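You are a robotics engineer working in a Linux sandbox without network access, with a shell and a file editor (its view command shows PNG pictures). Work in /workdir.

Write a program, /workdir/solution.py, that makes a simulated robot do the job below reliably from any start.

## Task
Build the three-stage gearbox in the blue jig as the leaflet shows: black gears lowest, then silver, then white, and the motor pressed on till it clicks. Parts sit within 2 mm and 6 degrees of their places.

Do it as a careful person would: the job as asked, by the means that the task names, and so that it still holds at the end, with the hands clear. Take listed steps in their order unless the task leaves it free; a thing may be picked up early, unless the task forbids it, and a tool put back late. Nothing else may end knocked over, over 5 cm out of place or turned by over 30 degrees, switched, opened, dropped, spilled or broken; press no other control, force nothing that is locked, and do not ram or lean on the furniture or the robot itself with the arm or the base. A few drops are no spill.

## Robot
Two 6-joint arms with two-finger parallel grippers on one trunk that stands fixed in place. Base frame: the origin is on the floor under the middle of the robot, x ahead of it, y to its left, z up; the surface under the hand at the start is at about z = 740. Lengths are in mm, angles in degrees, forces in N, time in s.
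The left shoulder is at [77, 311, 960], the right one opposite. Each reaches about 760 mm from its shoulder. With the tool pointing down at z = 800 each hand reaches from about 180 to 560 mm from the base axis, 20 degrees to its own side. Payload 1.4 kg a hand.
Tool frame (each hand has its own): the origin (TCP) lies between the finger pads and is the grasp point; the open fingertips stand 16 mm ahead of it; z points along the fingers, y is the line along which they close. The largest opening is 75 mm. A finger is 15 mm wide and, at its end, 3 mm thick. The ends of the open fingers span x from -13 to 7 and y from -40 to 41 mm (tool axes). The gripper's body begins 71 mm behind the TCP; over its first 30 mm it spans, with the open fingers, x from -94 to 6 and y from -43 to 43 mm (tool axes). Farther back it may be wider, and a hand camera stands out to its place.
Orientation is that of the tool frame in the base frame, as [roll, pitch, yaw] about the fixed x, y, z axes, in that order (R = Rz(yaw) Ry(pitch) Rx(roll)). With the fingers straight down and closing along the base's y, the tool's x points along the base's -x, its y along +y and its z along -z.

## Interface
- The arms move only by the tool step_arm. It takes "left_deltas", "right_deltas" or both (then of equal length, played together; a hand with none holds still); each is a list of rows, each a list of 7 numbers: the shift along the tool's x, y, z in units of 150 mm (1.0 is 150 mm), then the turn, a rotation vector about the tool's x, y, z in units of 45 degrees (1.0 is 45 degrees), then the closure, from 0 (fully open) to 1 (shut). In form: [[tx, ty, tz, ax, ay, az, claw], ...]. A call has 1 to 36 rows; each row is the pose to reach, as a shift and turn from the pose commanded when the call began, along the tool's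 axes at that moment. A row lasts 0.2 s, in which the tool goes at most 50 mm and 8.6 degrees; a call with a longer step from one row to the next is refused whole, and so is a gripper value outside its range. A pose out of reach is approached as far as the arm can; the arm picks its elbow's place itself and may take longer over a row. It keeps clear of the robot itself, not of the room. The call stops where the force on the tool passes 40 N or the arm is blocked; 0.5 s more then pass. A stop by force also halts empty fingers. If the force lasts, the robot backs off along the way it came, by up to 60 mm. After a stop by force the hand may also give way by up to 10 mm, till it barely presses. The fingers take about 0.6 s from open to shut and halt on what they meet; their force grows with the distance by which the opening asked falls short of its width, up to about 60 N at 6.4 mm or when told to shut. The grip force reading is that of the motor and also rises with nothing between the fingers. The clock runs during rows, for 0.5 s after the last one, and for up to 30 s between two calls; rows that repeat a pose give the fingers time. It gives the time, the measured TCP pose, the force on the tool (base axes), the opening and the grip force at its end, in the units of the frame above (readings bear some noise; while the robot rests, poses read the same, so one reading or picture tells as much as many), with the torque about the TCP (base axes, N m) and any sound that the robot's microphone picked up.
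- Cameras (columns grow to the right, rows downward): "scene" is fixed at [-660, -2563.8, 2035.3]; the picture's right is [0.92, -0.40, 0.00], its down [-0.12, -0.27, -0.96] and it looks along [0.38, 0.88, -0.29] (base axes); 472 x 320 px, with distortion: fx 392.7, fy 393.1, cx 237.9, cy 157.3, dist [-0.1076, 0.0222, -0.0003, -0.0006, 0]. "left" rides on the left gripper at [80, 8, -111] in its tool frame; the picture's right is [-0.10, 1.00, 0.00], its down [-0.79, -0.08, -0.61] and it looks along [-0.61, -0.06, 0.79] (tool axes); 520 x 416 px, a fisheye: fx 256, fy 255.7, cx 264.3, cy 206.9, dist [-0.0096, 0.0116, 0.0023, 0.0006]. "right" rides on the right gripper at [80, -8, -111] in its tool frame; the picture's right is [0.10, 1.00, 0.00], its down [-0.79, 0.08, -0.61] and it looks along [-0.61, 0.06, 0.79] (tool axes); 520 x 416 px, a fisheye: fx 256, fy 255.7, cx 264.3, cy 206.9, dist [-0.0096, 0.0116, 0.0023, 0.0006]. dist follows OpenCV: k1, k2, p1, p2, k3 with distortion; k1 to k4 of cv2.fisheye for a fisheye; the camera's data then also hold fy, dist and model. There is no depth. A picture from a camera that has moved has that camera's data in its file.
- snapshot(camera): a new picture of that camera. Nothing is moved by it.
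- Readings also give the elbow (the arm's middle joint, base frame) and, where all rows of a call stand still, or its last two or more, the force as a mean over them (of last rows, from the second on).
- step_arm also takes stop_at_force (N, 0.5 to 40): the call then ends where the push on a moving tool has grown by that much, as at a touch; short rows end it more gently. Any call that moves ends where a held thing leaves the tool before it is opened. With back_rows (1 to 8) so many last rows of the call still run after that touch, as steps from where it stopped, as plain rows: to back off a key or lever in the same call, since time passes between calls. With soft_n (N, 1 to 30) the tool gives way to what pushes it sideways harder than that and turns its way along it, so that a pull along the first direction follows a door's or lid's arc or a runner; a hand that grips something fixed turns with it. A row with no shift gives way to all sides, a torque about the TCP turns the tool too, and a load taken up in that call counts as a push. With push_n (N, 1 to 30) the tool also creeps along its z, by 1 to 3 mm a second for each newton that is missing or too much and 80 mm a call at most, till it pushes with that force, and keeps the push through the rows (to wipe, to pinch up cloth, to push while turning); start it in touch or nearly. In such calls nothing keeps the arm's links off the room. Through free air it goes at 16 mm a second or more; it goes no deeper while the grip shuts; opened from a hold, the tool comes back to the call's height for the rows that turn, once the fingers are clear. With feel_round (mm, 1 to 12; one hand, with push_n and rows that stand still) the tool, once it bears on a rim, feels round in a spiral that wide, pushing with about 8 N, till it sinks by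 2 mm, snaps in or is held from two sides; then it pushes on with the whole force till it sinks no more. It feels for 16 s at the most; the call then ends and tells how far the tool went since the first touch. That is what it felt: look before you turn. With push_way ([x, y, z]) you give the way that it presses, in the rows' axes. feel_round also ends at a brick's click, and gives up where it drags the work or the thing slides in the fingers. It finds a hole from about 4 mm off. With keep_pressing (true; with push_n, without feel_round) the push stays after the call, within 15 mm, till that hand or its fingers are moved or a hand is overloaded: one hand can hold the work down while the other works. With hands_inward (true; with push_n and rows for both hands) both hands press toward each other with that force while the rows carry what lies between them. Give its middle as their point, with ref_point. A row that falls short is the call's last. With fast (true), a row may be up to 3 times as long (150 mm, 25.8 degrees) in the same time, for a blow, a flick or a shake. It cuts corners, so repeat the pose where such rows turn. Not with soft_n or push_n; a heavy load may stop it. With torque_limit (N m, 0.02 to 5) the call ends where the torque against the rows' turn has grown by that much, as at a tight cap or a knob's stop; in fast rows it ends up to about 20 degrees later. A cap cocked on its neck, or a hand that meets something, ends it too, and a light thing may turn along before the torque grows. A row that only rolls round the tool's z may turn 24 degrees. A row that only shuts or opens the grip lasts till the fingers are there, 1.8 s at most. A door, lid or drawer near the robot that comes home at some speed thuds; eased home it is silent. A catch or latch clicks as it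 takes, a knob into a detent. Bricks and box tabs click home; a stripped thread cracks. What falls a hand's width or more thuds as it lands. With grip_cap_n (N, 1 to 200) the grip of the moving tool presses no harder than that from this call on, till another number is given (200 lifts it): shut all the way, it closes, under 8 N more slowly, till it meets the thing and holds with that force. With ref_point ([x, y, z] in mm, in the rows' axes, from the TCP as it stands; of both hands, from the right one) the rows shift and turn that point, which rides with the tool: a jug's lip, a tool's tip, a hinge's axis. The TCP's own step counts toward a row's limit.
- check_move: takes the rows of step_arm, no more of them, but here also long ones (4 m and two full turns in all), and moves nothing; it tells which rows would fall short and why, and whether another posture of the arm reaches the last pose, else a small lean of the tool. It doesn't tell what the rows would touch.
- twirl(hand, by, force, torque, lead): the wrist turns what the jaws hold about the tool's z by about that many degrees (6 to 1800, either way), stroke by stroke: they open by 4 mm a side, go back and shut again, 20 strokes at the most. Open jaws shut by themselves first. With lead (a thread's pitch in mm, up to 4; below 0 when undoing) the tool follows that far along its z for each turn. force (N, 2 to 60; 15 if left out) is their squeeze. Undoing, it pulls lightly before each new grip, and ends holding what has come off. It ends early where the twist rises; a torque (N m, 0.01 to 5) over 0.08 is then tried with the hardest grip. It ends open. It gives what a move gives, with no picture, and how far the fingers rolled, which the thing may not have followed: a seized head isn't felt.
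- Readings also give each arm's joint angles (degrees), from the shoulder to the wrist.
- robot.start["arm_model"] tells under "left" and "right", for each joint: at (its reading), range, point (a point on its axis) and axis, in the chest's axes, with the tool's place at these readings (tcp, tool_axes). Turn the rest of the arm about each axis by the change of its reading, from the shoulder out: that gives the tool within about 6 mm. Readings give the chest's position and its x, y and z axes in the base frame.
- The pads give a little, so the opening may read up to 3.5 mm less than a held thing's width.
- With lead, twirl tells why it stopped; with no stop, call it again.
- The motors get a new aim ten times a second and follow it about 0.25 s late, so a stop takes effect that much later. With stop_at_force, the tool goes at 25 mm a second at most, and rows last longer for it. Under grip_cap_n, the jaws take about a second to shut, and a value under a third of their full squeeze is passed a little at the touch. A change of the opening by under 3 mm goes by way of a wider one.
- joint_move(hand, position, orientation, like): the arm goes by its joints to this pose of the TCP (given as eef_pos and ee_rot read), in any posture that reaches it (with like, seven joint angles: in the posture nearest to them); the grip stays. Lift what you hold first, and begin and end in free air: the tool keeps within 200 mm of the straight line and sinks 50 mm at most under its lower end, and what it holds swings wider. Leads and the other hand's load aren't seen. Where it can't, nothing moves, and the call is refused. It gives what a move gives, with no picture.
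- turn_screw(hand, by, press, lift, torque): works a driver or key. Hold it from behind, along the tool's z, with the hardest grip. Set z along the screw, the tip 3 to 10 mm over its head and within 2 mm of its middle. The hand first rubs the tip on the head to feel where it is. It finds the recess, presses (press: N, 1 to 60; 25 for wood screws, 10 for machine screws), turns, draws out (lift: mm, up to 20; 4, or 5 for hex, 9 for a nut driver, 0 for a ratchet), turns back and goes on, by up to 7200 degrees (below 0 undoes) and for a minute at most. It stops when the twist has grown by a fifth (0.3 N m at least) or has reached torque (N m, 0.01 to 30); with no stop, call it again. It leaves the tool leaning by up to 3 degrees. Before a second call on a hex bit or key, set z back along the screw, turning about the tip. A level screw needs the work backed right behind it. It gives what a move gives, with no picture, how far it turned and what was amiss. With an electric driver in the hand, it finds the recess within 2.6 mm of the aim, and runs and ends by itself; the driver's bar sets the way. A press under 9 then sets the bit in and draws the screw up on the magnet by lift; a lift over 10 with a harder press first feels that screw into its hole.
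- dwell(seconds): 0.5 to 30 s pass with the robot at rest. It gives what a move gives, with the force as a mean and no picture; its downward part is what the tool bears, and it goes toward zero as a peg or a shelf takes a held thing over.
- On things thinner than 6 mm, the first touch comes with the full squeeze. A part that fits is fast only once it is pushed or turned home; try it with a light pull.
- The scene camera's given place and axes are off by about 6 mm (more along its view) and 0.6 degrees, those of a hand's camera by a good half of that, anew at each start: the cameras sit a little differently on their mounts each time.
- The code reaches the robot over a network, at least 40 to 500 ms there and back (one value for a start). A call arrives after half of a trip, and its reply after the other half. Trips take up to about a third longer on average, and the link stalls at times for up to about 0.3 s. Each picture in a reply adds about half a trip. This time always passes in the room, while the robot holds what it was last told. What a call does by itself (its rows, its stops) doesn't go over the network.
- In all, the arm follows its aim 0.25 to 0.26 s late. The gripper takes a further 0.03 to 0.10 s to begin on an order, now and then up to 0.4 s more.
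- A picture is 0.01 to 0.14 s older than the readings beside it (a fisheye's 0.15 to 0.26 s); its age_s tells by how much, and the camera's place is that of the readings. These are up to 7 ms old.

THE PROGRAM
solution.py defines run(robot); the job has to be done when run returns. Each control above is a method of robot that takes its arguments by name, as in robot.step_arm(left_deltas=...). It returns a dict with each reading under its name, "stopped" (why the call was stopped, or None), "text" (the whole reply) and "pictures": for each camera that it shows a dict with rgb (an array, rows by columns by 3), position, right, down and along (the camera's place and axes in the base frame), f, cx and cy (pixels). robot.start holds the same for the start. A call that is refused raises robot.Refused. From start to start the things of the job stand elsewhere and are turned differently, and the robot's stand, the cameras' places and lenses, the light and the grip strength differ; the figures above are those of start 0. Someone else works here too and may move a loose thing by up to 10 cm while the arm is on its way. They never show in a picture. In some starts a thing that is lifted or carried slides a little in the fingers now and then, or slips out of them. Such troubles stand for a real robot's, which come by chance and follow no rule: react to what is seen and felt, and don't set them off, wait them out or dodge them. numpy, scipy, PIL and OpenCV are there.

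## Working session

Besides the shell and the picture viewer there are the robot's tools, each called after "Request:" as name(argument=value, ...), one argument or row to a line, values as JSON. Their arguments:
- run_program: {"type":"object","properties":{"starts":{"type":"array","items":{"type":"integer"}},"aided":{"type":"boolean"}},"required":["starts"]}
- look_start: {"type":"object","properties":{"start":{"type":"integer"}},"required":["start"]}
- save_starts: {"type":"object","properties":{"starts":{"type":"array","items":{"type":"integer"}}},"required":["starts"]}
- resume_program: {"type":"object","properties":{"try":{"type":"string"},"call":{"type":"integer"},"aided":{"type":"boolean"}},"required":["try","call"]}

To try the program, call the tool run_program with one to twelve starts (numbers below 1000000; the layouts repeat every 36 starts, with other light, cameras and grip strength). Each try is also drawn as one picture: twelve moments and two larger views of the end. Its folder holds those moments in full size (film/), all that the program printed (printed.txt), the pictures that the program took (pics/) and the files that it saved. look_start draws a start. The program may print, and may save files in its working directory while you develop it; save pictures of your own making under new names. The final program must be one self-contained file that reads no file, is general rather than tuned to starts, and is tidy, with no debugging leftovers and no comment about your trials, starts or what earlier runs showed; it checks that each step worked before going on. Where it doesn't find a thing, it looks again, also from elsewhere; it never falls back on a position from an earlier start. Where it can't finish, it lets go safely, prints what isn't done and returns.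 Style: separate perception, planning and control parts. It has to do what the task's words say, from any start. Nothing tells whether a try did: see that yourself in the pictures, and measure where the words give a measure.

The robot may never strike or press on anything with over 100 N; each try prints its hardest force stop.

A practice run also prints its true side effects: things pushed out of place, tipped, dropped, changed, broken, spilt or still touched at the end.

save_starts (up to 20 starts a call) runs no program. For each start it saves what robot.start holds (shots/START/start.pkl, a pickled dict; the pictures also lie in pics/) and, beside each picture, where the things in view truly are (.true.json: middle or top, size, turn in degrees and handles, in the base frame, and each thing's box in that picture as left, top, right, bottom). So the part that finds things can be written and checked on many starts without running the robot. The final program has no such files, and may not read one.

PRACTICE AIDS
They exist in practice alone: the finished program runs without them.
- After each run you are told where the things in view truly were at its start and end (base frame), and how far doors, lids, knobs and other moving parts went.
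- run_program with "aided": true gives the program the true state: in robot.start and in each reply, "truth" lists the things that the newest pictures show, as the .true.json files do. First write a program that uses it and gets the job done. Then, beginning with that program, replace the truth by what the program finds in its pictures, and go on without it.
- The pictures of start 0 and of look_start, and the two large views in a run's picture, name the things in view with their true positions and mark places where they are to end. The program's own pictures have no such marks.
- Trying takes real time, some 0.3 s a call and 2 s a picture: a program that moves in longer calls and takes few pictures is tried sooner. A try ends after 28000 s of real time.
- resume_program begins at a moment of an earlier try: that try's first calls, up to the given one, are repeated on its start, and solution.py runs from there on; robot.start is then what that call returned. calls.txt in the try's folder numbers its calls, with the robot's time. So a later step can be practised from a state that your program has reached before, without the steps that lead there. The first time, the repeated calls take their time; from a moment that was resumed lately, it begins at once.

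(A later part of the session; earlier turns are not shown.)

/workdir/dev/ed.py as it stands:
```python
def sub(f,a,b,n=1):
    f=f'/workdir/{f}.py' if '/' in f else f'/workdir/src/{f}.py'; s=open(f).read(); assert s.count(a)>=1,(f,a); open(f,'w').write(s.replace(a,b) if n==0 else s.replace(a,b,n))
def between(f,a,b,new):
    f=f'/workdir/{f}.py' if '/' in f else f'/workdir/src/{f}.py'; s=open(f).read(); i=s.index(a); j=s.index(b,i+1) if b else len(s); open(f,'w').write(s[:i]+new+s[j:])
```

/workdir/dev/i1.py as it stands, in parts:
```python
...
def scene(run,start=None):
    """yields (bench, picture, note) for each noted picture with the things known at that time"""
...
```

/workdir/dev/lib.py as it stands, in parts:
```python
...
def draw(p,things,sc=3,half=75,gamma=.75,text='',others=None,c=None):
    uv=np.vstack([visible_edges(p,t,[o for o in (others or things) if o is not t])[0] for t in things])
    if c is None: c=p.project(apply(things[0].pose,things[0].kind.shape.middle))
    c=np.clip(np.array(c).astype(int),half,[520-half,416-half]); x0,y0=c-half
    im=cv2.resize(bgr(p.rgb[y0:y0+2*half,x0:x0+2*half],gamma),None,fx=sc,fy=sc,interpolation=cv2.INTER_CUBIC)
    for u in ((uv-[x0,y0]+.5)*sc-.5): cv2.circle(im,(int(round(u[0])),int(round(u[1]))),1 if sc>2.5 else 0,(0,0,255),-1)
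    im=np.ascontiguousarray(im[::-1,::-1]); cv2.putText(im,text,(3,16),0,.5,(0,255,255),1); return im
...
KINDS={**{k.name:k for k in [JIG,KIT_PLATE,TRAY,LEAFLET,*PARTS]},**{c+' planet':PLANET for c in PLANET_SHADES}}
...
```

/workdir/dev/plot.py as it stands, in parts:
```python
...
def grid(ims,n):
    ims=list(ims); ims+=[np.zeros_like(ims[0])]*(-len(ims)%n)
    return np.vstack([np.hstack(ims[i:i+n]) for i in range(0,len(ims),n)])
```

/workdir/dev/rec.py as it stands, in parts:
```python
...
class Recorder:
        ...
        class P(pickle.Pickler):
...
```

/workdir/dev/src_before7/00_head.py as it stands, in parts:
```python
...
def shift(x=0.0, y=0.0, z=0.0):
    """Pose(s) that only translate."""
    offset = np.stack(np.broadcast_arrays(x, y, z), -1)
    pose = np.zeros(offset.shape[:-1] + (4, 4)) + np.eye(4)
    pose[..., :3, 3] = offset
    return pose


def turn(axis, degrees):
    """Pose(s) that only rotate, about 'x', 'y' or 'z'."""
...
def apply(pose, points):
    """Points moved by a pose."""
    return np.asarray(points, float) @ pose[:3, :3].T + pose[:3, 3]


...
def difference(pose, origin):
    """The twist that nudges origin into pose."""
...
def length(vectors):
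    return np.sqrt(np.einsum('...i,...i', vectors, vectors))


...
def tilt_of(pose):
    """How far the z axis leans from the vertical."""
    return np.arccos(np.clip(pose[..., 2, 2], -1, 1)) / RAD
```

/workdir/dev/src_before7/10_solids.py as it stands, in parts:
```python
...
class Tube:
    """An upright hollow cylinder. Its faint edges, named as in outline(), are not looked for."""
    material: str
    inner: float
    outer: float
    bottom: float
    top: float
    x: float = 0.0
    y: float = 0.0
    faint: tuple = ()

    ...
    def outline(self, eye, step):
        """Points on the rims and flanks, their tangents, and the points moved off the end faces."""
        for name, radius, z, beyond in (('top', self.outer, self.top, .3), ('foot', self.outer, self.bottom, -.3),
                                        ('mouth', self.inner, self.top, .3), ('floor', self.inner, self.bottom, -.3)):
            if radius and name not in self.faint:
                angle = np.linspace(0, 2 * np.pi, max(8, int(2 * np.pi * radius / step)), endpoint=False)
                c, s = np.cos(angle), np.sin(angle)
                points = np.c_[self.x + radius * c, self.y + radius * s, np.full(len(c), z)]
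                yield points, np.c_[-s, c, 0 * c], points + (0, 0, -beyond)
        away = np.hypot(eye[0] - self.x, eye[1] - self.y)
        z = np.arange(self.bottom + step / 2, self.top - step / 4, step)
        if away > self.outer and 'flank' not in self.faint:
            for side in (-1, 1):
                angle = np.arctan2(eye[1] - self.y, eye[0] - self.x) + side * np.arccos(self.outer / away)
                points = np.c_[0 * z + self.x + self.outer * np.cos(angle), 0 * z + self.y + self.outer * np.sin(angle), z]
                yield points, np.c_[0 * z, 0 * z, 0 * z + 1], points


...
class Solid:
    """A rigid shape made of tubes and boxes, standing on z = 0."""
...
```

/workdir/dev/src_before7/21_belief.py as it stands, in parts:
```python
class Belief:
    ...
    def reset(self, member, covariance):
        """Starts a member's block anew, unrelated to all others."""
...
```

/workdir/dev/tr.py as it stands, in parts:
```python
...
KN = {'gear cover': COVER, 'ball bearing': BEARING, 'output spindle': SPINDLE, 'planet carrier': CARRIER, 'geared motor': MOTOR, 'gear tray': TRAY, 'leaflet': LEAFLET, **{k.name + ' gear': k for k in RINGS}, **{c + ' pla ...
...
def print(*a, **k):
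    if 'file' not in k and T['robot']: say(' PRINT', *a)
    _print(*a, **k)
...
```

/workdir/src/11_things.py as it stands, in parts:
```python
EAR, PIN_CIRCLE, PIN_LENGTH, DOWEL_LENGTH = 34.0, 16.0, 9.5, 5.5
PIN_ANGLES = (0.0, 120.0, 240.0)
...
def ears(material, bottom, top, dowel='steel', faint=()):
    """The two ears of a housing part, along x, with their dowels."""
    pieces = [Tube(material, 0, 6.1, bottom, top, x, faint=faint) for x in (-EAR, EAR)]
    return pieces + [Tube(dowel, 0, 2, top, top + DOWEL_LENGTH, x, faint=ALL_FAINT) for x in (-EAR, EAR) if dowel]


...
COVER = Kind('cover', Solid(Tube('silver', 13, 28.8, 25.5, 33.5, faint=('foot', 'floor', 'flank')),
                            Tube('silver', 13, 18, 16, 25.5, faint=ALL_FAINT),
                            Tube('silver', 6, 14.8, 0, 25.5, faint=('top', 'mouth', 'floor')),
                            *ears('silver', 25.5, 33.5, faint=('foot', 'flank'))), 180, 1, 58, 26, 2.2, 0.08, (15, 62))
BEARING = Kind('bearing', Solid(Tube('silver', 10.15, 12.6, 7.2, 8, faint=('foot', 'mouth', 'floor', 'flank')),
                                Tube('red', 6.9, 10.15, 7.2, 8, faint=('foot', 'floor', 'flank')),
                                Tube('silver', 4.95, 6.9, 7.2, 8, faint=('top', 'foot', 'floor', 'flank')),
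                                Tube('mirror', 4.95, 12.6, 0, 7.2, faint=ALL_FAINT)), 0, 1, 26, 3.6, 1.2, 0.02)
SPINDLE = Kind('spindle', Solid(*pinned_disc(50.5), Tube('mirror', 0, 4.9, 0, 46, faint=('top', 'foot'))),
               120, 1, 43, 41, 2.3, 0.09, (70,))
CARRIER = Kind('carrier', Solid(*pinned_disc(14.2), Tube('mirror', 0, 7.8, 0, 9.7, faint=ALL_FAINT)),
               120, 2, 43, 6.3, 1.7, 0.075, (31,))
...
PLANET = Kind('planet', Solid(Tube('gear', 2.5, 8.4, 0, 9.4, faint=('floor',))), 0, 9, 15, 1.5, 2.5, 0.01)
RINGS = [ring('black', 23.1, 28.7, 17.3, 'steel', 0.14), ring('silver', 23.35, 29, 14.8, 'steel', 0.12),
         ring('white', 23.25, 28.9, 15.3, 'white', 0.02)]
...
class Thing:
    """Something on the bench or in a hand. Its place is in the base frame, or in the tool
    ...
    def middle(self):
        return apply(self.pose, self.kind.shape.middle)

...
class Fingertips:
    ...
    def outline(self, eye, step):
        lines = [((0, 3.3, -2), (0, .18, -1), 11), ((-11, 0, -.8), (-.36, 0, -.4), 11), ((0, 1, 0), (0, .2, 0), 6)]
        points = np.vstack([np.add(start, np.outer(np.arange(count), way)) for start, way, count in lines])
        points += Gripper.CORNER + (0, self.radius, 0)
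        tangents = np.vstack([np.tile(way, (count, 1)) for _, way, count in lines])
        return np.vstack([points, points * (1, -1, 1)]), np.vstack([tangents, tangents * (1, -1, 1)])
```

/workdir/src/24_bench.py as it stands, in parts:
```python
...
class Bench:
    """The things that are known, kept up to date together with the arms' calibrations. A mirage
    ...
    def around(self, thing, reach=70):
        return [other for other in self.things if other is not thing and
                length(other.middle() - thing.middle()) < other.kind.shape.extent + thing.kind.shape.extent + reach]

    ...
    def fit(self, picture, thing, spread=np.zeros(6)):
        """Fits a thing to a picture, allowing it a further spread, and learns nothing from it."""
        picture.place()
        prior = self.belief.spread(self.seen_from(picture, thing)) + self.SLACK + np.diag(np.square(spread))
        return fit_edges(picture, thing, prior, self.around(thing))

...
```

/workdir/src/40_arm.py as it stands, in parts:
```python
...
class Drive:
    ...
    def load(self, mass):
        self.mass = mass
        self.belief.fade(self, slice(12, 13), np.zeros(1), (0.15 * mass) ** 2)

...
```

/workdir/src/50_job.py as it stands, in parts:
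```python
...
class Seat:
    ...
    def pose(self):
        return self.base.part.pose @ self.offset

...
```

```bash
cd /workdir/dev; cat > k1.py <<'EOF'
# seat check harness: real and simulated failures
from i1 import *
def keys(kind):
    h=kind.shape.height
    if kind.period==180:
        z=max(p.top for p in kind.shape.pieces if abs(p.x)>30 and p.outer>3); return np.array([[EAR,0,z],[-EAR,0,z]])
    if kind.period==120: return np.array([[0,0,h-8.5]])
    return np.array([[0,0,h]])
def perp(p,t,pose):
    k=keys(t.kind); a,b=apply(t.pose,k),apply(pose,k); ray=a-p.eye; ray/=length(ray)[:,None]; d=b-a
    return length(d-ray*(d*ray).sum(1)[:,None]).max()
def cases(run):
    for n,make in scene(run):
        if n['tag']!='check_seat' or not n['things']: continue
        b,p=make(); kind=KINDS[n['things'][-1][0]]
        parts=[t for t in b.things if t.kind is kind and t.fitted]
        if not parts: continue
        part=parts[-1]
        if kind in(PLANET,CARRIER): part=min(parts,key=lambda t:length(t.pose[:3,3]-n['things'][-1][1][:3,3]))
        for k,T in n['things'][:-1]:
            t=min([t for t in b.things if t.kind is KINDS[k]],key=lambda t:length(t.pose[:3,3]-T[:3,3])); t.place=T
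        yield n,b,p,part
if __name__=='__main__':
    out=[]
    for run in sys.argv[1:]:
        for n,b,p,part in cases(run):
            kind=part.kind; name=kind.name+(' %d'%((part.pose[2,3]-797)//15) if kind is PLANET else '')
            home=part.place; row=[]
            fails=[np.eye(4),shift(z=-5.5 if kind.period==180 else -9 if kind is not BEARING else -4)]
            fails.append(shift(EAR,0,8)@turn('y',-4.6)@shift(-EAR,0,-8) if kind.period==180 else shift(0,9,0))
            for F in fails:
                part.place=home@F
                play=[.5,.5,.4,.4,.4,.6] if kind.period!=120 else [1,1,.4,.4,.4,3]
                b.belief.reset(part,np.diag(np.square(play)))
                t=b.fit(p,part); l=b.fit(p,part,Bench.LOOSE); row+=[t.support,perp(p,part,t.pose),l.support,perp(p,part,l.pose)]
            out.append((run,p.call+1,name,row))
    pickle.dump(out,open('/workdir/dev/k1_%s.pkl'%sys.argv[1],'wb'))
EOF
time (python3 k1.py 026_start0 026_start10 026_start11 026_start13 026_start14 026_start16 & python3 k1.py 026_start17 026_start18 026_start2 026_start22 026_start5 026_start9; wait)
cat > k2.py <<'EOF'
import pickle,glob,numpy as np
np.set_printoptions(precision=2,suppress=True,linewidth=200)
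o=sum((pickle.load(open(f,'rb')) for f in glob.glob('/workdir/dev/k1_*.pkl')),[])
for nm in sorted({e[2] for e in o}):
    a=np.array([e[3] for e in o if e[2]==nm]); print(nm,len(a))
    for k,c in enumerate(('ok','up','ear/aside')):
        x=a[:,4*k:4*k+4]; q=[0,10,50,90,100]
        print('   %-9s tight'%c,np.percentile(x[:,0],q),'gain',np.percentile(x[:,2]-x[:,0],q),'perp',np.percentile(x[:,3],q).round(1))
EOF
python3 k2.py
```

```text
bearing 13
   ok        tight [0.6  0.65 0.72 0.81 0.83] gain [-0.02 -0.01  0.01  0.03  0.06] perp [0.8 1.  1.2 1.5 1.6]
   up        tight [0.55 0.63 0.68 0.79 0.82] gain [-0.01  0.02  0.05  0.09  0.1 ] perp [0.7 1.  1.2 1.6 1.8]
   ear/aside tight [0.27 0.29 0.34 0.42 0.46] gain [0.16 0.3  0.38 0.43 0.51] perp [5.7 6.  7.2 8.2 8.2]
black ring 4
   ok        tight [0.69 0.7  0.72 0.74 0.74] gain [-0.01 -0.01 -0.    0.    0.  ] perp [0.4 0.4 0.6 0.8 0.9]
   up        tight [0.45 0.52 0.68 0.69 0.69] gain [0.01 0.01 0.04 0.22 0.3 ] perp [3.7 3.8 3.9 4.  4.1]
   ear/aside tight [0.6  0.6  0.62 0.68 0.7 ] gain [0.04 0.06 0.1  0.11 0.11] perp [2.6 2.8 3.4 3.7 3.7]
carrier 10
   ok        tight [0.61 0.61 0.71 0.81 0.81] gain [-0.07 -0.03  0.01  0.05  0.05] perp [0.4 0.5 1.2 2.  2.3]
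   up        tight [0.34 0.41 0.57 0.61 0.65] gain [0.01 0.06 0.14 0.32 0.37] perp [2.3 3.6 4.8 5.9 6.5]
   ear/aside tight [0.3  0.33 0.41 0.48 0.55] gain [0.   0.13 0.23 0.39 0.49] perp [6.8 7.  8.4 9.1 9.9]
cover 142
   ok        tight [0.5  0.59 0.66 0.73 0.88] gain [-0.09  0.01  0.06  0.12  0.23] perp [0.6 1.4 1.9 2.9 4.5]
   up        tight [0.44 0.57 0.67 0.74 0.86] gain [-0.13 -0.07  0.03  0.16  0.26] perp [0.8 1.3 2.8 3.3 4.2]
   ear/aside tight [0.4  0.51 0.58 0.66 0.77] gain [-0.03  0.06  0.12  0.19  0.27] perp [1.1 1.6 2.4 3.  3.5]
motor 1
   ok        tight [0.78 0.78 0.78 0.78 0.78] gain [-0.02 -0.02 -0.02 -0.02 -0.02] perp [1.3 1.3 1.3 1.3 1.3]
   up        tight [0.62 0.62 0.62 0.62 0.62] gain [0.14 0.14 0.14 0.14 0.14] perp [3.4 3.4 3.4 3.4 3.4]
   ear/aside tight [0.61 0.61 0.61 0.61 0.61] gain [0.16 0.16 0.16 0.16 0.16] perp [3. 3. 3. 3. 3.]
planet 0 38
   ok        tight [0.21 0.33 0.55 0.68 0.72] gain [-0.08 -0.04  0.03  0.09  0.26] perp [0.3 0.6 1.5 3.1 4.2]
   up        tight [0.24 0.38 0.48 0.61 0.63] gain [-0.45 -0.05  0.04  0.2   0.45] perp [0.  0.5 3.5 6.5 7. ]
   ear/aside tight [0.19 0.23 0.31 0.39 0.47] gain [-0.01  0.06  0.2   0.37  0.46] perp [ 0.7  3.   7.6  8.8 10. ]
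planet 1 12
   ok        tight [0.49 0.57 0.72 0.77 0.77] gain [-0.01 -0.    0.04  0.07  0.1 ] perp [0.2 0.5 0.9 1.9 2.4]
   up        tight [0.38 0.44 0.54 0.69 0.72] gain [-0.01  0.06  0.21  0.34  0.38] perp [2.3 4.5 6.5 7.9 8.1]
   ear/aside tight [0.27 0.3  0.39 0.5  0.53] gain [0.24 0.25 0.32 0.39 0.39] perp [6.6 7.3 8.7 9.1 9.6]
planet 2 21
   ok        tight [0.51 0.61 0.7  0.77 0.81] gain [-0.05 -0.03  0.05  0.12  0.2 ] perp [0.5 0.8 1.7 2.3 2.8]
   up        tight [0.38 0.39 0.51 0.61 0.64] gain [0.05 0.11 0.22 0.34 0.42] perp [1.  3.4 4.9 6.5 6.7]
   ear/aside tight [0.24 0.36 0.45 0.51 0.52] gain [-0.    0.03  0.28  0.41  0.54] perp [ 0.8  5.4  7.7  9.6 10.5]
silver ring 12
   ok        tight [0.72 0.73 0.79 0.82 0.84] gain [-0.02 -0.01  0.    0.05  0.05] perp [0.5 0.6 0.9 1.4 1.5]
   up        tight [0.51 0.54 0.77 0.78 0.81] gain [-0.04 -0.01  0.02  0.27  0.33] perp [2.7 3.  3.1 3.6 4.5]
   ear/aside tight [0.64 0.69 0.71 0.75 0.77] gain [0.02 0.03 0.07 0.13 0.15] perp [0.9 1.5 2.2 2.9 4.2]
spindle 8
   ok        tight [0.52 0.53 0.6  0.67 0.71] gain [-0.04 -0.03  0.01  0.05  0.13] perp [0.5 0.5 0.8 1.1 1.2]
   up        tight [0.35 0.35 0.42 0.52 0.54] gain [0.04 0.06 0.14 0.21 0.23] perp [5.7 5.7 6.2 6.5 6.8]
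   ear/aside tight [0.29 0.3  0.34 0.36 0.38] gain [0.11 0.17 0.26 0.33 0.35] perp [ 7.7  8.1  8.8  9.7 10.1]
white ring 7
   ok        tight [0.79 0.79 0.81 0.86 0.87] gain [-0.03 -0.02 -0.01  0.02  0.03] perp [0.5 0.5 0.7 1.  1. ]
   up        tight [0.5  0.51 0.79 0.86 0.88] gain [-0.03 -0.01  0.01  0.29  0.32] perp [2.5 2.7 3.6 3.9 4.1]
   ear/aside tight [0.64 0.67 0.71 0.84 0.86] gain [0.   0.01 0.11 0.13 0.15] perp [1.2 1.7 2.3 3.1 3.2]
real	0m39.820s
user	1m9.793s
sys	0m0.967s
```

```bash
cd /workdir/dev; cat > k3.py <<'EOF'
from k1 import *
ims=[]
for run,k in (('026_start10',0),('026_start0',0),('026_start13',1),('026_start16',0),('026_start22',2),('026_start9',0)):
    n,b,p,part=[c for c in cases(run) if c[3].kind is COVER][k]
    b.belief.reset(part,np.diag(np.square([.5,.5,.1,.1,.1,.6]))); t=b.fit(p,part)
    ims.append(draw(p,[Thing(COVER,t.pose)],3.2,75,text=run,others=b.around(part)))
cv2.imwrite('/workdir/view/a.png',grid(ims,3))
EOF
python3 k3.py
```

```text
(no output)
```

View /workdir/view/a.png

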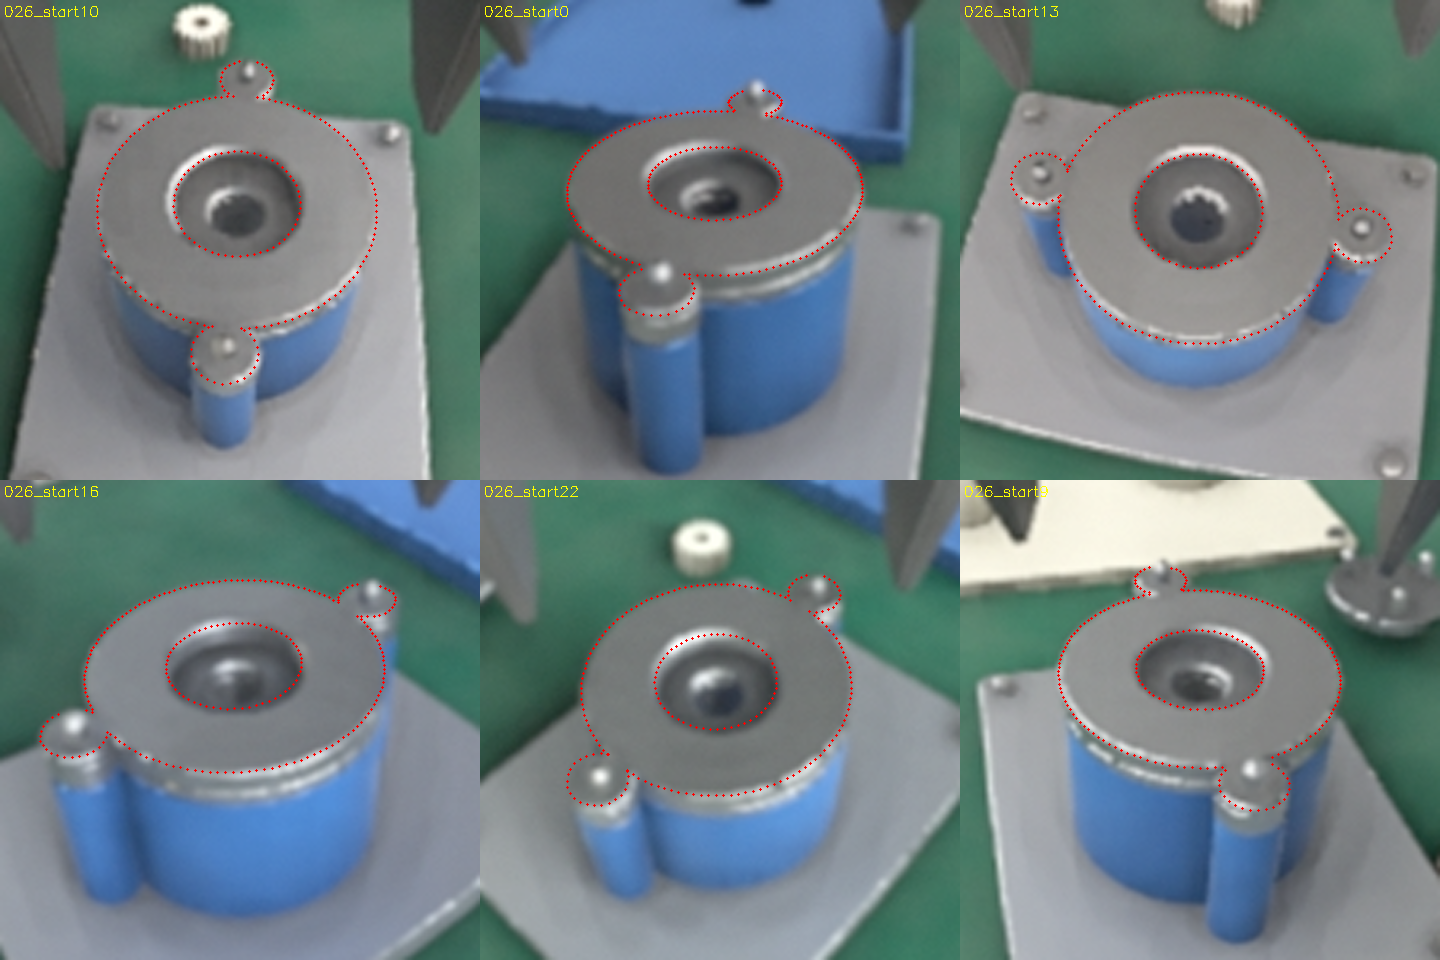

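```bash
cd /workdir/dev; cp -r ../src src_before8; cat > e1.py <<'EOF'
from ed import *
sub('10_solids','''    """An upright hollow cylinder. Its faint edges, named as in outline(), are not looked for."""''','''    """An upright hollow cylinder. Its faint edges, named as in outline(), are not looked for.
    A crease is that stretch of an upper rim where both faces are seen."""''')
sub('10_solids','''                c, s = np.cos(angle), np.sin(angle)
                points = np.c_[self.x + radius * c''','''                facing = (eye[0] - self.x) * np.cos(angle) + (eye[1] - self.y) * np.sin(angle) > radius
                if 'crease' in self.faint and z == self.top:
                    angle = angle[facing == (name == 'mouth')]
                c, s = np.cos(angle), np.sin(angle)
                points = np.c_[self.x + radius * c''')
EOF
python3 e1.py; cat > k4.py <<'EOF'
from k1 import *
V={'old':COVER.shape,
'crease':Solid(Tube('silver',13,28.8,25.5,33.5,faint=('crease','foot','floor','flank')),*COVER.shape.pieces[1:3],*ears('silver',25.5,33.5,faint=('crease','foot','flank'))),
'crease+foot':Solid(Tube('silver',13,28.8,25.5,33.5,faint=('crease','floor')),*COVER.shape.pieces[1:3],*ears('silver',25.5,33.5,faint=('crease',))),
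'crease+foot26':Solid(Tube('silver',13,28.8,26.2,33.5,faint=('crease','floor')),*COVER.shape.pieces[1:3],*ears('silver',26.2,33.5,faint=('crease',))),
'nomouth':Solid(Tube('silver',13,28.8,26.2,33.5,faint=('crease','floor','mouth')),*COVER.shape.pieces[1:3],*ears('silver',26.2,33.5,faint=('crease',))),
}
R={k:[] for k in V}
for run in sys.argv[1:]:
    for n,b,p,part in [c for c in cases(run) if c[3].kind is COVER][:4]:
        home=part.place
        for v,shape in V.items():
            COVER.shape=shape; row=[]
            for F in [np.eye(4),shift(z=-5.5),shift(EAR,0,33)@turn('y',-4.6)@shift(-EAR,0,-33)]:
                part.place=home@F; b.belief.reset(part,np.diag(np.square([.5,.5,.4,.4,.4,.6])))
                t=b.fit(p,part); l=b.fit(p,part,Bench.LOOSE); row+=[t.support,tilt_of(l.pose),l.support,perp(p,part,l.pose)]
            R[v].append(row)
for v,a in R.items():
    a=np.array(a); print(v,len(a))
    for k,c in enumerate(('ok','up','ear/aside')):
        x=a[:,4*k:4*k+4]; q=[0,10,50,90,100]
        print('   %-9s loose'%c,np.percentile(x[:,2],q),'tilt',np.percentile(x[:,1],q).round(1),'perp',np.percentile(x[:,3],q).round(1))
EOF
python3 k4.py 026_start{0,10,11,13,14,16,17,18,2,22,5,9}
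```

```text
old 40
   ok        loose [0.6  0.66 0.73 0.82 0.89] tilt [0.3 0.6 2.  5.4 6.3] perp [0.6 1.3 1.7 2.8 4.1]
   up        loose [0.59 0.64 0.71 0.78 0.89] tilt [0.3 0.6 1.5 4.5 6.4] perp [1.2 1.5 3.  3.6 4.2]
   ear/aside loose [0.64 0.65 0.71 0.8  0.9 ] tilt [0.2 0.7 1.7 5.3 6.6] perp [0.8 1.  2.1 3.5 3.7]
crease 40
   ok        loose [0.62 0.69 0.8  0.9  0.94] tilt [0.5 1.  2.  2.5 3.1] perp [1.  1.3 1.9 2.5 2.7]
   up        loose [0.64 0.68 0.79 0.88 0.94] tilt [0.5 1.  2.1 3.  3.3] perp [1.8 2.  2.7 3.6 4. ]
   ear/aside loose [0.58 0.66 0.79 0.9  0.94] tilt [0.5 0.9 2.  3.4 7.1] perp [0.8 0.9 2.  3.7 4.1]
crease+foot 40
   ok        loose [0.66 0.7  0.73 0.79 0.82] tilt [0.3 0.3 0.9 3.  4.1] perp [0.6 0.8 1.  1.2 1.7]
   up        loose [0.67 0.68 0.73 0.79 0.83] tilt [0.2 0.3 1.4 3.7 4.4] perp [1.3 1.8 2.8 3.8 4.2]
   ear/aside loose [0.63 0.68 0.72 0.79 0.82] tilt [0.1 0.3 1.4 4.  5.5] perp [0.5 1.3 2.6 3.5 4.1]
crease+foot26 40
   ok        loose [0.65 0.7  0.76 0.8  0.88] tilt [0.1 0.4 1.4 3.1 3.9] perp [0.8 0.9 1.1 1.4 1.7]
   up        loose [0.65 0.7  0.76 0.81 0.89] tilt [0.2 0.5 1.7 3.3 3.9] perp [1.4 1.7 2.7 3.7 3.9]
   ear/aside loose [0.66 0.68 0.74 0.82 0.88] tilt [0.2 0.4 1.9 3.5 5.2] perp [0.5 1.3 2.4 3.4 3.9]
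nomouth 40
   ok        loose [0.72 0.75 0.79 0.89 0.95] tilt [0.1 0.2 0.8 1.4 1.5] perp [0.3 0.5 0.9 1.2 1.5]
   up        loose [0.73 0.75 0.79 0.89 0.95] tilt [0.2 0.3 0.7 1.3 1.6] perp [2.1 2.2 2.8 3.7 4. ]
   ear/aside loose [0.64 0.73 0.78 0.88 0.94] tilt [0.1 0.2 0.7 1.9 4.4] perp [1.7 2.  2.6 3.4 4. ]
```

```bash
cd /workdir/dev; cat > k5.py <<'EOF'
from k1 import *
def rng(c,i,o,h,d,f,fe): return Solid(Tube(c,i,o,0,h,faint=f),*ears(c,0,h,d,fe))
def disc(top,f,pf=('foot',),r=21.4,th=4.5):
    return [Tube('steel',0,r,top-th,top,faint=f),*[Tube('steel',0,1.8,top,top+PIN_LENGTH-1,*turn('z',a)[:2,0]*PIN_CIRCLE,faint=pf) for a in PIN_ANGLES]]
V={}
for k,a in zip(RINGS,[('black',23.1,28.7,17.3,'steel'),('silver',23.35,29,14.8,'steel'),('white',23.25,28.9,15.3,'white')]):
    V[k]={'old':k.shape,'crease':rng(*a,('crease',),('crease',)),'nomouth':rng(*a,('crease','mouth','floor'),('crease',)),'nofoot':rng(*a,('foot','floor'),('foot',))}
for k in (SPINDLE,CARRIER):
    top=k.shape.pieces[0].top; rest=k.shape.pieces[4:]
    V[k]={'old':k.shape,'crease':Solid(*disc(top,('crease','foot','flank')),*rest),'crease+foot':Solid(*disc(top,('crease',)),*rest),'foot':Solid(*disc(top,()),*rest)}
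V[PLANET]={'old':PLANET.shape,'crease':Solid(Tube('gear',2.5,8.4,0,9.4,faint=('floor','crease'))),'nomouth':Solid(Tube('gear',2.5,8.4,0,9.4,faint=('floor','crease','mouth'))),'nomouth2':Solid(Tube('gear',2.5,8.4,0,9.4,faint=('floor','mouth')))}
R={}
for run in sys.argv[1:]:
    for n,b,p,part in cases(run):
        kind=part.kind
        if kind not in V: continue
        home=part.place; name=kind.name+(' %d'%((part.pose[2,3]-797)//15) if kind is PLANET else '')
        for v,shape in V[kind].items():
            kind.shape=shape; row=[]
            for F in [np.eye(4),shift(z=-5.5 if kind.period==180 else -9),shift(EAR,0,8)@turn('y',-4.6)@shift(-EAR,0,-8) if kind.period==180 else shift(0,9,0)]:
                part.place=home@F; b.belief.reset(part,np.diag(np.square([.5,.5,.4,.4,.4,.6] if kind.period!=120 else [1,1,.4,.4,.4,3])))
                t=b.fit(p,part); l=b.fit(p,part,Bench.LOOSE); row+=[t.support,tilt_of(l.pose),l.support,perp(p,part,l.pose)]
            R.setdefault((name,v),[]).append(row)
        kind.shape=V[kind]['old']; part.place=home
for v,a in sorted(R.items(),key=lambda e:e[0][0]):
    a=np.array(a); q=[10,50,90]; P=lambda i,q=q,r=1:np.percentile(a[:,i],q).round(r)
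    print('%-12s %-11s'%v,len(a),'tight',P(0,q,2),'tilt',P(1),'perp',P(3,[50,90,100]),'up',P(7,[0,10,50]),P(4,[50,90],2),'side',P(11,[0,10,50]),P(8,[50,90],2))
EOF
python3 k5.py 026_start{0,10,11,13,14,16,17,18,2,22,5,9}
```

```text
black ring   old         4 tight [0.7  0.72 0.74] tilt [1.2 1.2 1.3] perp [0.6 0.8 0.9] up [3.7 3.8 3.9] [0.68 0.69] side [2.6 2.8 3.4] [0.62 0.68]
black ring   crease      4 tight [0.76 0.79 0.82] tilt [0.1 0.2 0.6] perp [0.7 1.  1. ] up [3.6 3.7 3.9] [0.52 0.69] side [2.3 2.5 3.1] [0.69 0.76]
black ring   nomouth     4 tight [0.88 0.9  0.93] tilt [0.1 0.5 0.7] perp [0.7 0.9 1. ] up [3.6 3.7 3.9] [0.89 0.92] side [2.5 2.6 3.1] [0.78 0.84]
black ring   nofoot      4 tight [0.67 0.7  0.7 ] tilt [1.2 1.2 1.3] perp [0.6 0.8 0.9] up [3.8 3.8 4. ] [0.68 0.69] side [2.7 2.8 3.4] [0.63 0.65]
carrier      old         10 tight [0.61 0.71 0.81] tilt [0.2 0.9 2.4] perp [1.2 2.  2.3] up [2.3 3.6 4.8] [0.57 0.61] side [6.8 7.  8.4] [0.41 0.48]
carrier      crease      10 tight [0.49 0.63 0.76] tilt [0.5 0.9 4.3] perp [1.3 1.8 2. ] up [2.3 3.4 4.7] [0.45 0.56] side [6.8 6.8 8.5] [0.44 0.51]
carrier      crease+foot 10 tight [0.53 0.61 0.73] tilt [0.8 2.2 4.3] perp [1.9 2.8 3. ] up [2.6 3.8 6. ] [0.54 0.6 ] side [5.2 5.9 8.2] [0.39 0.51]
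carrier      foot        10 tight [0.63 0.68 0.77] tilt [0.6 1.6 2.9] perp [1.6 2.7 3.1] up [2.3 3.6 4.9] [0.56 0.63] side [6.5 6.8 8.6] [0.42 0.52]
planet 0     old         38 tight [0.33 0.55 0.68] tilt [0.7 2.9 5. ] perp [1.5 3.1 4.2] up [0.  0.5 3.5] [0.48 0.61] side [0.7 3.  7.6] [0.31 0.39]
planet 0     crease      38 tight [0.4  0.69 0.84] tilt [1.  2.3 3.8] perp [1.4 2.9 3.8] up [0.  2.7 5. ] [0.47 0.63] side [0.7 3.  7.7] [0.29 0.41]
planet 0     nomouth     38 tight [0.37 0.69 0.87] tilt [0.9 2.2 4.9] perp [1.4 3.  8.9] up [0.  0.4 5.5] [0.45 0.62] side [0.7 3.8 7.4] [0.32 0.41]
planet 0     nomouth2    38 tight [0.35 0.59 0.7 ] tilt [0.7 2.7 5.1] perp [1.6 3.1 8. ] up [0.  0.5 2.4] [0.54 0.66] side [0.6 2.3 7.2] [0.32 0.38]
planet 1     old         12 tight [0.57 0.72 0.77] tilt [1.2 2.3 3.7] perp [0.9 1.9 2.4] up [2.3 4.5 6.5] [0.54 0.69] side [6.6 7.3 8.7] [0.39 0.5 ]
planet 1     crease      12 tight [0.65 0.8  0.9 ] tilt [1.2 2.7 3.9] perp [1.  2.4 2.9] up [1.8 4.8 6.8] [0.51 0.64] side [4.9 6.8 8.4] [0.38 0.48]
planet 1     nomouth     12 tight [0.69 0.77 0.89] tilt [1.7 2.6 4.1] perp [1.1 2.4 3.1] up [1.5 4.9 6.8] [0.53 0.72] side [5.5 6.8 8.4] [0.37 0.54]
planet 1     nomouth2    12 tight [0.56 0.71 0.78] tilt [1.4 2.5 3.4] perp [1.  1.9 2.4] up [1.5 4.5 6.3] [0.57 0.68] side [6.6 7.2 8.4] [0.37 0.52]
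planet 2     old         21 tight [0.61 0.7  0.77] tilt [1.6 3.  5.6] perp [1.7 2.3 2.8] up [1.  3.4 4.9] [0.51 0.61] side [0.8 5.4 7.7] [0.45 0.51]
planet 2     crease      21 tight [0.65 0.75 0.83] tilt [0.8 2.2 3.2] perp [1.7 2.1 2.5] up [1.9 3.1 4.9] [0.54 0.61] side [4.6 6.3 7.8] [0.44 0.51]
planet 2     nomouth     21 tight [0.61 0.72 0.85] tilt [1.2 2.  3.1] perp [1.7 2.2 2.5] up [1.6 3.  4.9] [0.56 0.67] side [5.5 6.9 7.8] [0.42 0.5 ]
planet 2     nomouth2    21 tight [0.58 0.65 0.75] tilt [1.9 3.1 6. ] perp [1.8 2.2 2.9] up [0.6 3.2 4.9] [0.52 0.64] side [1.4 6.2 7.8] [0.42 0.52]
silver ring  old         12 tight [0.73 0.79 0.82] tilt [0.8 1.2 1.9] perp [0.9 1.4 1.5] up [2.7 3.  3.1] [0.77 0.78] side [0.9 1.5 2.2] [0.71 0.75]
silver ring  crease      12 tight [0.77 0.86 0.88] tilt [0.1 0.4 0.8] perp [0.7 1.1 1.1] up [2.5 2.7 3.2] [0.83 0.86] side [1.  1.7 2.3] [0.76 0.82]
silver ring  nomouth     12 tight [0.79 0.9  0.94] tilt [0.2 0.9 1.5] perp [0.7 0.9 1. ] up [2.6 2.7 3.3] [0.83 0.89] side [0.9 1.8 2.4] [0.82 0.87]
silver ring  nofoot      12 tight [0.76 0.78 0.83] tilt [0.7 0.9 2.4] perp [0.8 1.  1.5] up [2.7 3.1 3.1] [0.76 0.79] side [0.9 1.5 2.2] [0.72 0.74]
spindle      old         8 tight [0.53 0.6  0.67] tilt [0.5 0.8 2. ] perp [0.8 1.1 1.2] up [5.7 5.7 6.2] [0.42 0.52] side [7.7 8.1 8.8] [0.34 0.36]
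spindle      crease      8 tight [0.47 0.58 0.63] tilt [0.9 1.3 2.3] perp [1.2 1.4 1.4] up [4.6 4.6 5.1] [0.41 0.6 ] side [7.6 8.2 9.1] [0.32 0.39]
spindle      crease+foot 8 tight [0.47 0.54 0.57] tilt [3.8 4.9 5.5] perp [1.  1.2 1.2] up [4.9 5.  6.2] [0.42 0.6 ] side [7.7 8.  9.5] [0.3  0.35]
spindle      foot        8 tight [0.52 0.55 0.59] tilt [1.2 2.  4.2] perp [0.8 1.  1. ] up [5.7 5.7 6.4] [0.43 0.54] side [6.7 7.6 8.7] [0.29 0.31]
white ring   old         7 tight [0.79 0.81 0.86] tilt [0.5 0.7 1. ] perp [0.7 1.  1. ] up [2.5 2.7 3.6] [0.79 0.86] side [1.2 1.7 2.3] [0.71 0.84]
white ring   crease      7 tight [0.85 0.9  0.91] tilt [0.5 0.8 1.1] perp [0.7 1.  1. ] up [2.5 2.6 3.5] [0.87 0.92] side [1.2 1.7 2.2] [0.72 0.88]
white ring   nomouth     7 tight [0.89 0.93 0.96] tilt [0.5 0.9 1.4] perp [0.7 1.  1. ] up [2.5 2.7 3.5] [0.84 0.97] side [1.2 1.6 2.3] [0.78 0.89]
white ring   nofoot      7 tight [0.76 0.81 0.87] tilt [0.4 0.7 1. ] perp [0.9 1.  1.1] up [2.5 2.7 3.6] [0.77 0.87] side [1.3 1.7 2.3] [0.73 0.84]
```

```bash
cd /workdir/dev; cat > k6.py <<'EOF'
from i1 import *
def rng(c,i,o,h,d,f,fe): return Solid(Tube(c,i,o,0,h,faint=f),*ears(c,0,h,d,fe))
V={}
for k,a in zip(RINGS,[('black',23.1,28.7,17.3,'steel'),('silver',23.35,29,14.8,'steel'),('white',23.25,28.9,15.3,'white')]):
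    V[k]={'old':k.shape,'new':rng(*a,('crease',),('crease',))}
V[PLANET]={'old':PLANET.shape,'new':Solid(Tube('gear',2.5,8.4,0,9.4,faint=('floor','crease')))}
V[COVER]={'old':COVER.shape,'new':Solid(Tube('silver',13,28.8,26.2,33.5,faint=('crease','floor','mouth')),*COVER.shape.pieces[1:3],*ears('silver',26.2,33.5,faint=('crease',))),
'new2':Solid(Tube('silver',13,28.8,26.2,33.5,faint=('crease','floor','mouth','foot','flank')),*COVER.shape.pieces[1:3],*ears('silver',26.2,33.5,faint=('crease','foot','flank')))}
R={}
for run in sys.argv[1:]:
    for n,make in scene(run):
        if n['tag'] not in('pick','insert','hover') or not n['things']: continue
        kind=KINDS[n['things'][-1][0]]
        if kind not in V: continue
        b,p=make(); T=n['things'][-1][1]; cand=[t for t in b.things if t.kind is kind and not t.fitted]
        if not cand: continue
        part=min(cand,key=lambda t:length(t.pose[:3,3]-T[:3,3])); part.holder=None; part.place=T
        for k,U in n['things'][:-1]:
            t=min([t for t in b.things if t.kind is KINDS[k]],key=lambda t:length(t.pose[:3,3]-U[:3,3]))
            if t is not part: t.place=U
        name=kind.name
        if kind is PLANET and p.truth:
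            u=min([u for u in p.truth if KN.get(u['name']) is kind] or [dict(name='??',centre=[0,0,0])],key=lambda u:length(part.middle()-u['centre'])); name+=' '+u['name'][:2]
        for v,shape in V[kind].items():
            kind.shape=shape; b.belief.reset(part,np.diag(np.square([1,1,1,2,2,3] if n['tag']!='pick' else [1.5,1.5,.3,.3,.3,3]))); f=b.fit(p,part)
            R.setdefault((name,'mat' if n['tag']=='pick' else 'hand',v),[]).append([f.support,f.count,length(difference(f.pose,T)[:2]),tilt_of(f.pose)])
        kind.shape=V[kind]['old']
for v,a in sorted(R.items(),key=lambda e:e[0][:2]):
    a=np.array(a); q=[10,50,90]; P=lambda i,q=q,r=1:np.percentile(a[:,i],q).round(r)
    print('%-12s %-5s %-5s'%v,len(a),'support',P(0,[0,10,50,90],2),'n',P(1,[0,50],0),'moved',P(2),'tilt',P(3))
EOF
python3 k6.py 026_start{0,10,11,13,14,16,17,18,2,22,5,9}
```

```text
black ring   hand  old   8 support [0.59 0.6  0.69 0.72] n [455. 474.] moved [0.1 0.2 1. ] tilt [0.6 0.7 1.9]
black ring   hand  new   8 support [0.63 0.64 0.71 0.79] n [300. 312.] moved [0.1 0.2 0.9] tilt [0.7 1.  1.6]
black ring   mat   old   4 support [0.72 0.73 0.78 0.83] n [516. 536.] moved [0.2 0.3 0.3] tilt [0.5 1.  1.4]
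black ring   mat   new   4 support [0.79 0.79 0.81 0.84] n [352. 369.] moved [0.1 0.3 0.4] tilt [0.3 0.8 1. ]
cover        hand  old   150 support [0.5  0.55 0.7  0.84] n [216. 238.] moved [0.1 0.3 0.8] tilt [0.3 0.7 1.4]
cover        hand  new   150 support [0.45 0.51 0.79 0.86] n [162. 185.] moved [0.3 0.8 1.4] tilt [0.7 1.8 5.3]
cover        hand  new2  150 support [0.63 0.8  0.91 0.96] n [ 74. 100.] moved [0.2 0.5 1.9] tilt [0.5 1.6 5.5]
cover        mat   old   76 support [0.59 0.61 0.71 0.83] n [208. 254.] moved [0.1 0.3 0.5] tilt [0.7 3.1 6.8]
cover        mat   new   76 support [0.48 0.57 0.79 0.88] n [168. 211.] moved [0.2 0.7 2.4] tilt [0.4 2.2 6.6]
cover        mat   new2  76 support [0.74 0.78 0.85 0.92] n [ 98. 107.] moved [0.1 0.3 0.7] tilt [0.6 3.2 6.4]
planet bl    hand  old   88 support [0.3  0.45 0.67 0.8 ] n [39. 45.] moved [0.1 0.3 0.6] tilt [1.1 3.  7.7]
planet bl    hand  new   88 support [0.31 0.54 0.72 0.9 ] n [24. 27.] moved [0.1 0.2 0.9] tilt [1.3 3.2 7.5]
planet bl    mat   old   30 support [0.21 0.52 0.67 0.82] n [ 86. 107.] moved [0.1 0.4 1.1] tilt [0.1 0.2 0.4]
planet bl    mat   new   30 support [0.22 0.64 0.74 0.93] n [54. 76.] moved [0.2 0.6 1.1] tilt [0.  0.2 0.4]
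planet si    hand  old   24 support [0.5  0.64 0.76 0.9 ] n [43. 48.] moved [0.1 0.1 0.3] tilt [0.9 1.9 3. ]
planet si    hand  new   24 support [0.63 0.66 0.86 0.96] n [26. 30.] moved [0.1 0.2 0.3] tilt [0.5 1.2 2.2]
planet si    mat   old   15 support [0.58 0.66 0.74 0.83] n [ 72. 108.] moved [0.1 0.4 0.7] tilt [0.1 0.1 0.2]
planet si    mat   new   15 support [0.66 0.69 0.83 0.92] n [57. 77.] moved [0.1 0.3 0.5] tilt [0.1 0.1 0.2]
planet wh    hand  old   24 support [0.52 0.6  0.71 0.78] n [44. 48.] moved [0.1 0.2 0.4] tilt [0.7 1.8 4. ]
planet wh    hand  new   24 support [0.76 0.78 0.87 0.94] n [27. 30.] moved [0.1 0.2 0.3] tilt [0.6 1.3 3.1]
planet wh    mat   old   10 support [0.61 0.63 0.65 0.7 ] n [102. 107.] moved [0.4 0.6 0.8] tilt [0.1 0.2 0.7]
planet wh    mat   new   10 support [0.58 0.68 0.76 0.77] n [73. 76.] moved [0.3 0.6 0.8] tilt [0.1 0.2 0.6]
silver ring  hand  old   10 support [0.6  0.61 0.73 0.81] n [441. 498.] moved [0.  0.1 0.3] tilt [0.7 1.1 2.5]
silver ring  hand  new   10 support [0.67 0.68 0.8  0.89] n [284. 326.] moved [0.1 0.2 0.6] tilt [1.1 1.7 2.1]
silver ring  mat   old   7 support [0.78 0.79 0.81 0.85] n [480. 495.] moved [0.1 0.2 0.6] tilt [ 0.6  0.7 24.7]
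silver ring  mat   new   7 support [0.81 0.84 0.87 0.89] n [314. 378.] moved [0.1 0.3 0.6] tilt [ 0.1  0.5 24.4]
white ring   hand  old   6 support [0.65 0.67 0.74 0.81] n [459. 510.] moved [0.1 0.1 0.3] tilt [0.8 2.  3.3]
white ring   hand  new   6 support [0.74 0.74 0.79 0.84] n [301. 338.] moved [0.1 0.1 0.3] tilt [0.6 1.7 2.8]
white ring   mat   old   3 support [0.84 0.85 0.87 0.88] n [514. 553.] moved [0.1 0.1 0.1] tilt [0.2 0.3 0.9]
white ring   mat   new   3 support [0.89 0.89 0.91 0.92] n [352. 382.] moved [0.1 0.1 0.1] tilt [0.1 0.3 0.6]
```

```bash
cd /workdir/dev; cat > k7.py <<'EOF'
from i1 import *
old=COVER.shape; new=Solid(Tube('silver',13,28.8,26.2,33.5,faint=('crease','floor','mouth')),*COVER.shape.pieces[1:3],*ears('silver',26.2,33.5,faint=('crease',)))
ims=[]
for run in sys.argv[1:]:
    k=0
    for n,make in scene(run):
        if n['tag'] not in('pick','hover') or not n['things'] or n['things'][-1][0]!='cover': continue
        b,p=make(); T=n['things'][-1][1]; cand=[t for t in b.things if t.kind is COVER and not t.fitted]
        if not cand: continue
        part=cand[0]; part.holder=None; part.place=T; s=''
        for shape in (old,new):
            COVER.shape=shape; b.belief.reset(part,np.diag(np.square([1,1,1,2,2,3] if n['tag']!='pick' else [1.5,1.5,.3,.3,.3,3]))); f=b.fit(p,part); s+=' %.2f t%.0f'%(f.support,tilt_of(f.pose))
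        ims.append(draw(p,[Thing(COVER,f.pose)],2.4,75,text=run[4:]+s,others=b.around(part))); k+=1
        if k==2: break
cv2.imwrite('/workdir/view/a.png',grid(ims,4))
EOF
python3 k7.py 026_start{0,10,13,16,22,9}
```

```text
(no output)
```

View /workdir/view/a.png

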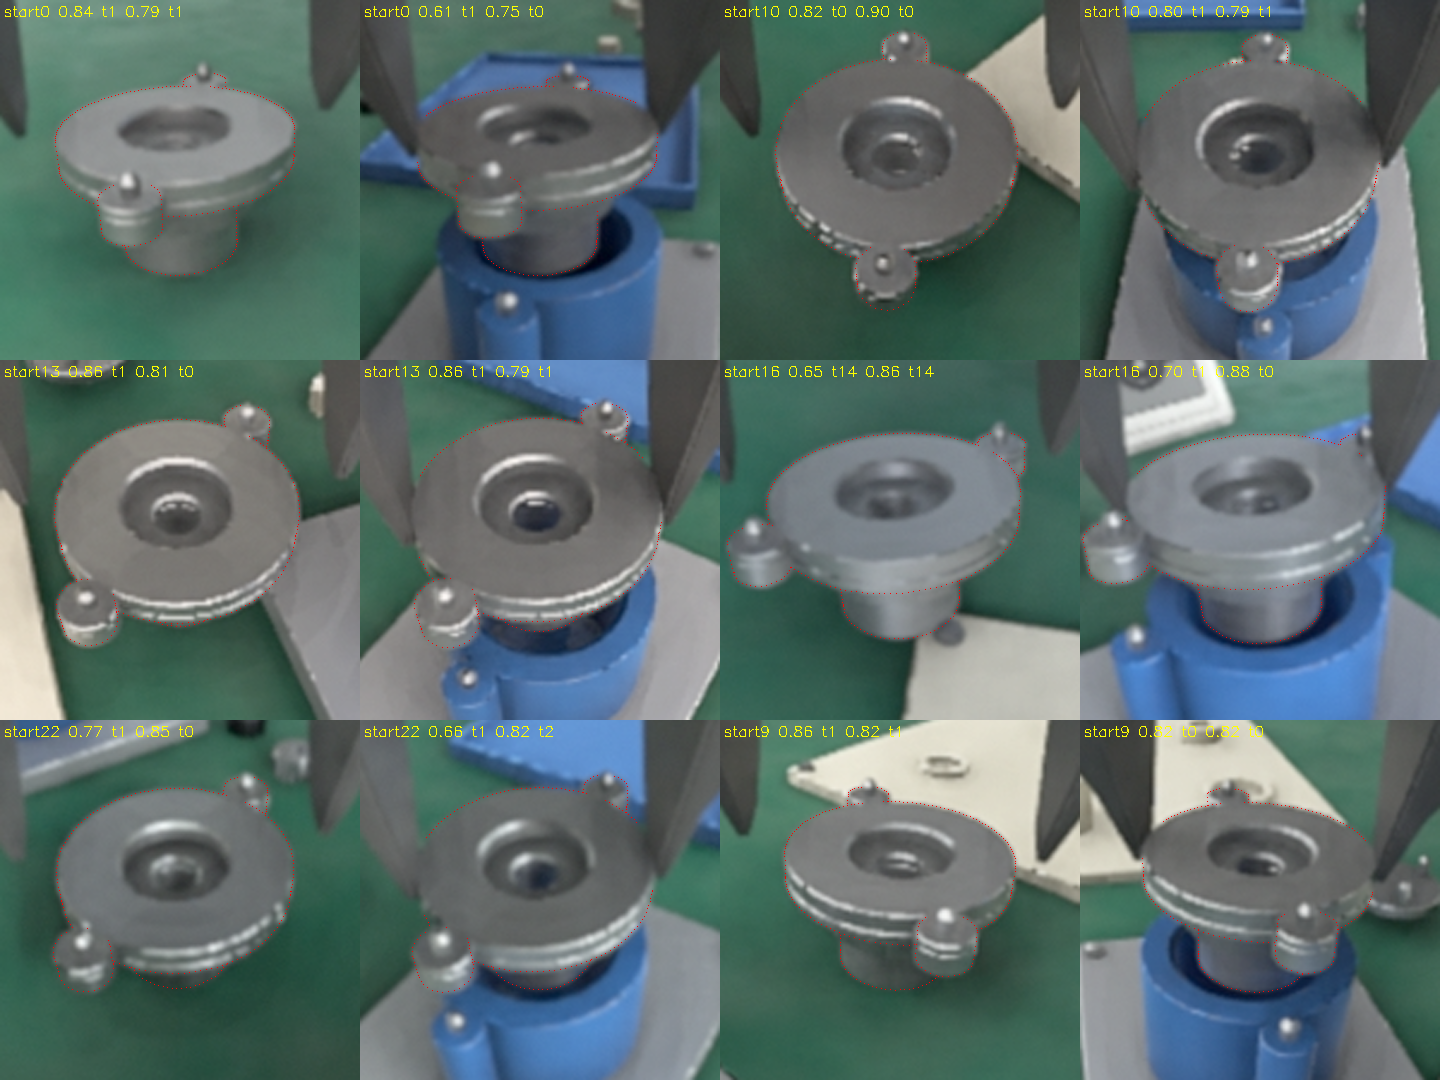

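```bash
cd /workdir/dev; sed -i 's/if k==2: break/if k==2: break/' k7.py; python3 k7.py 026_start{11,14,17,18,2,5}
```

```text
(no output)
```

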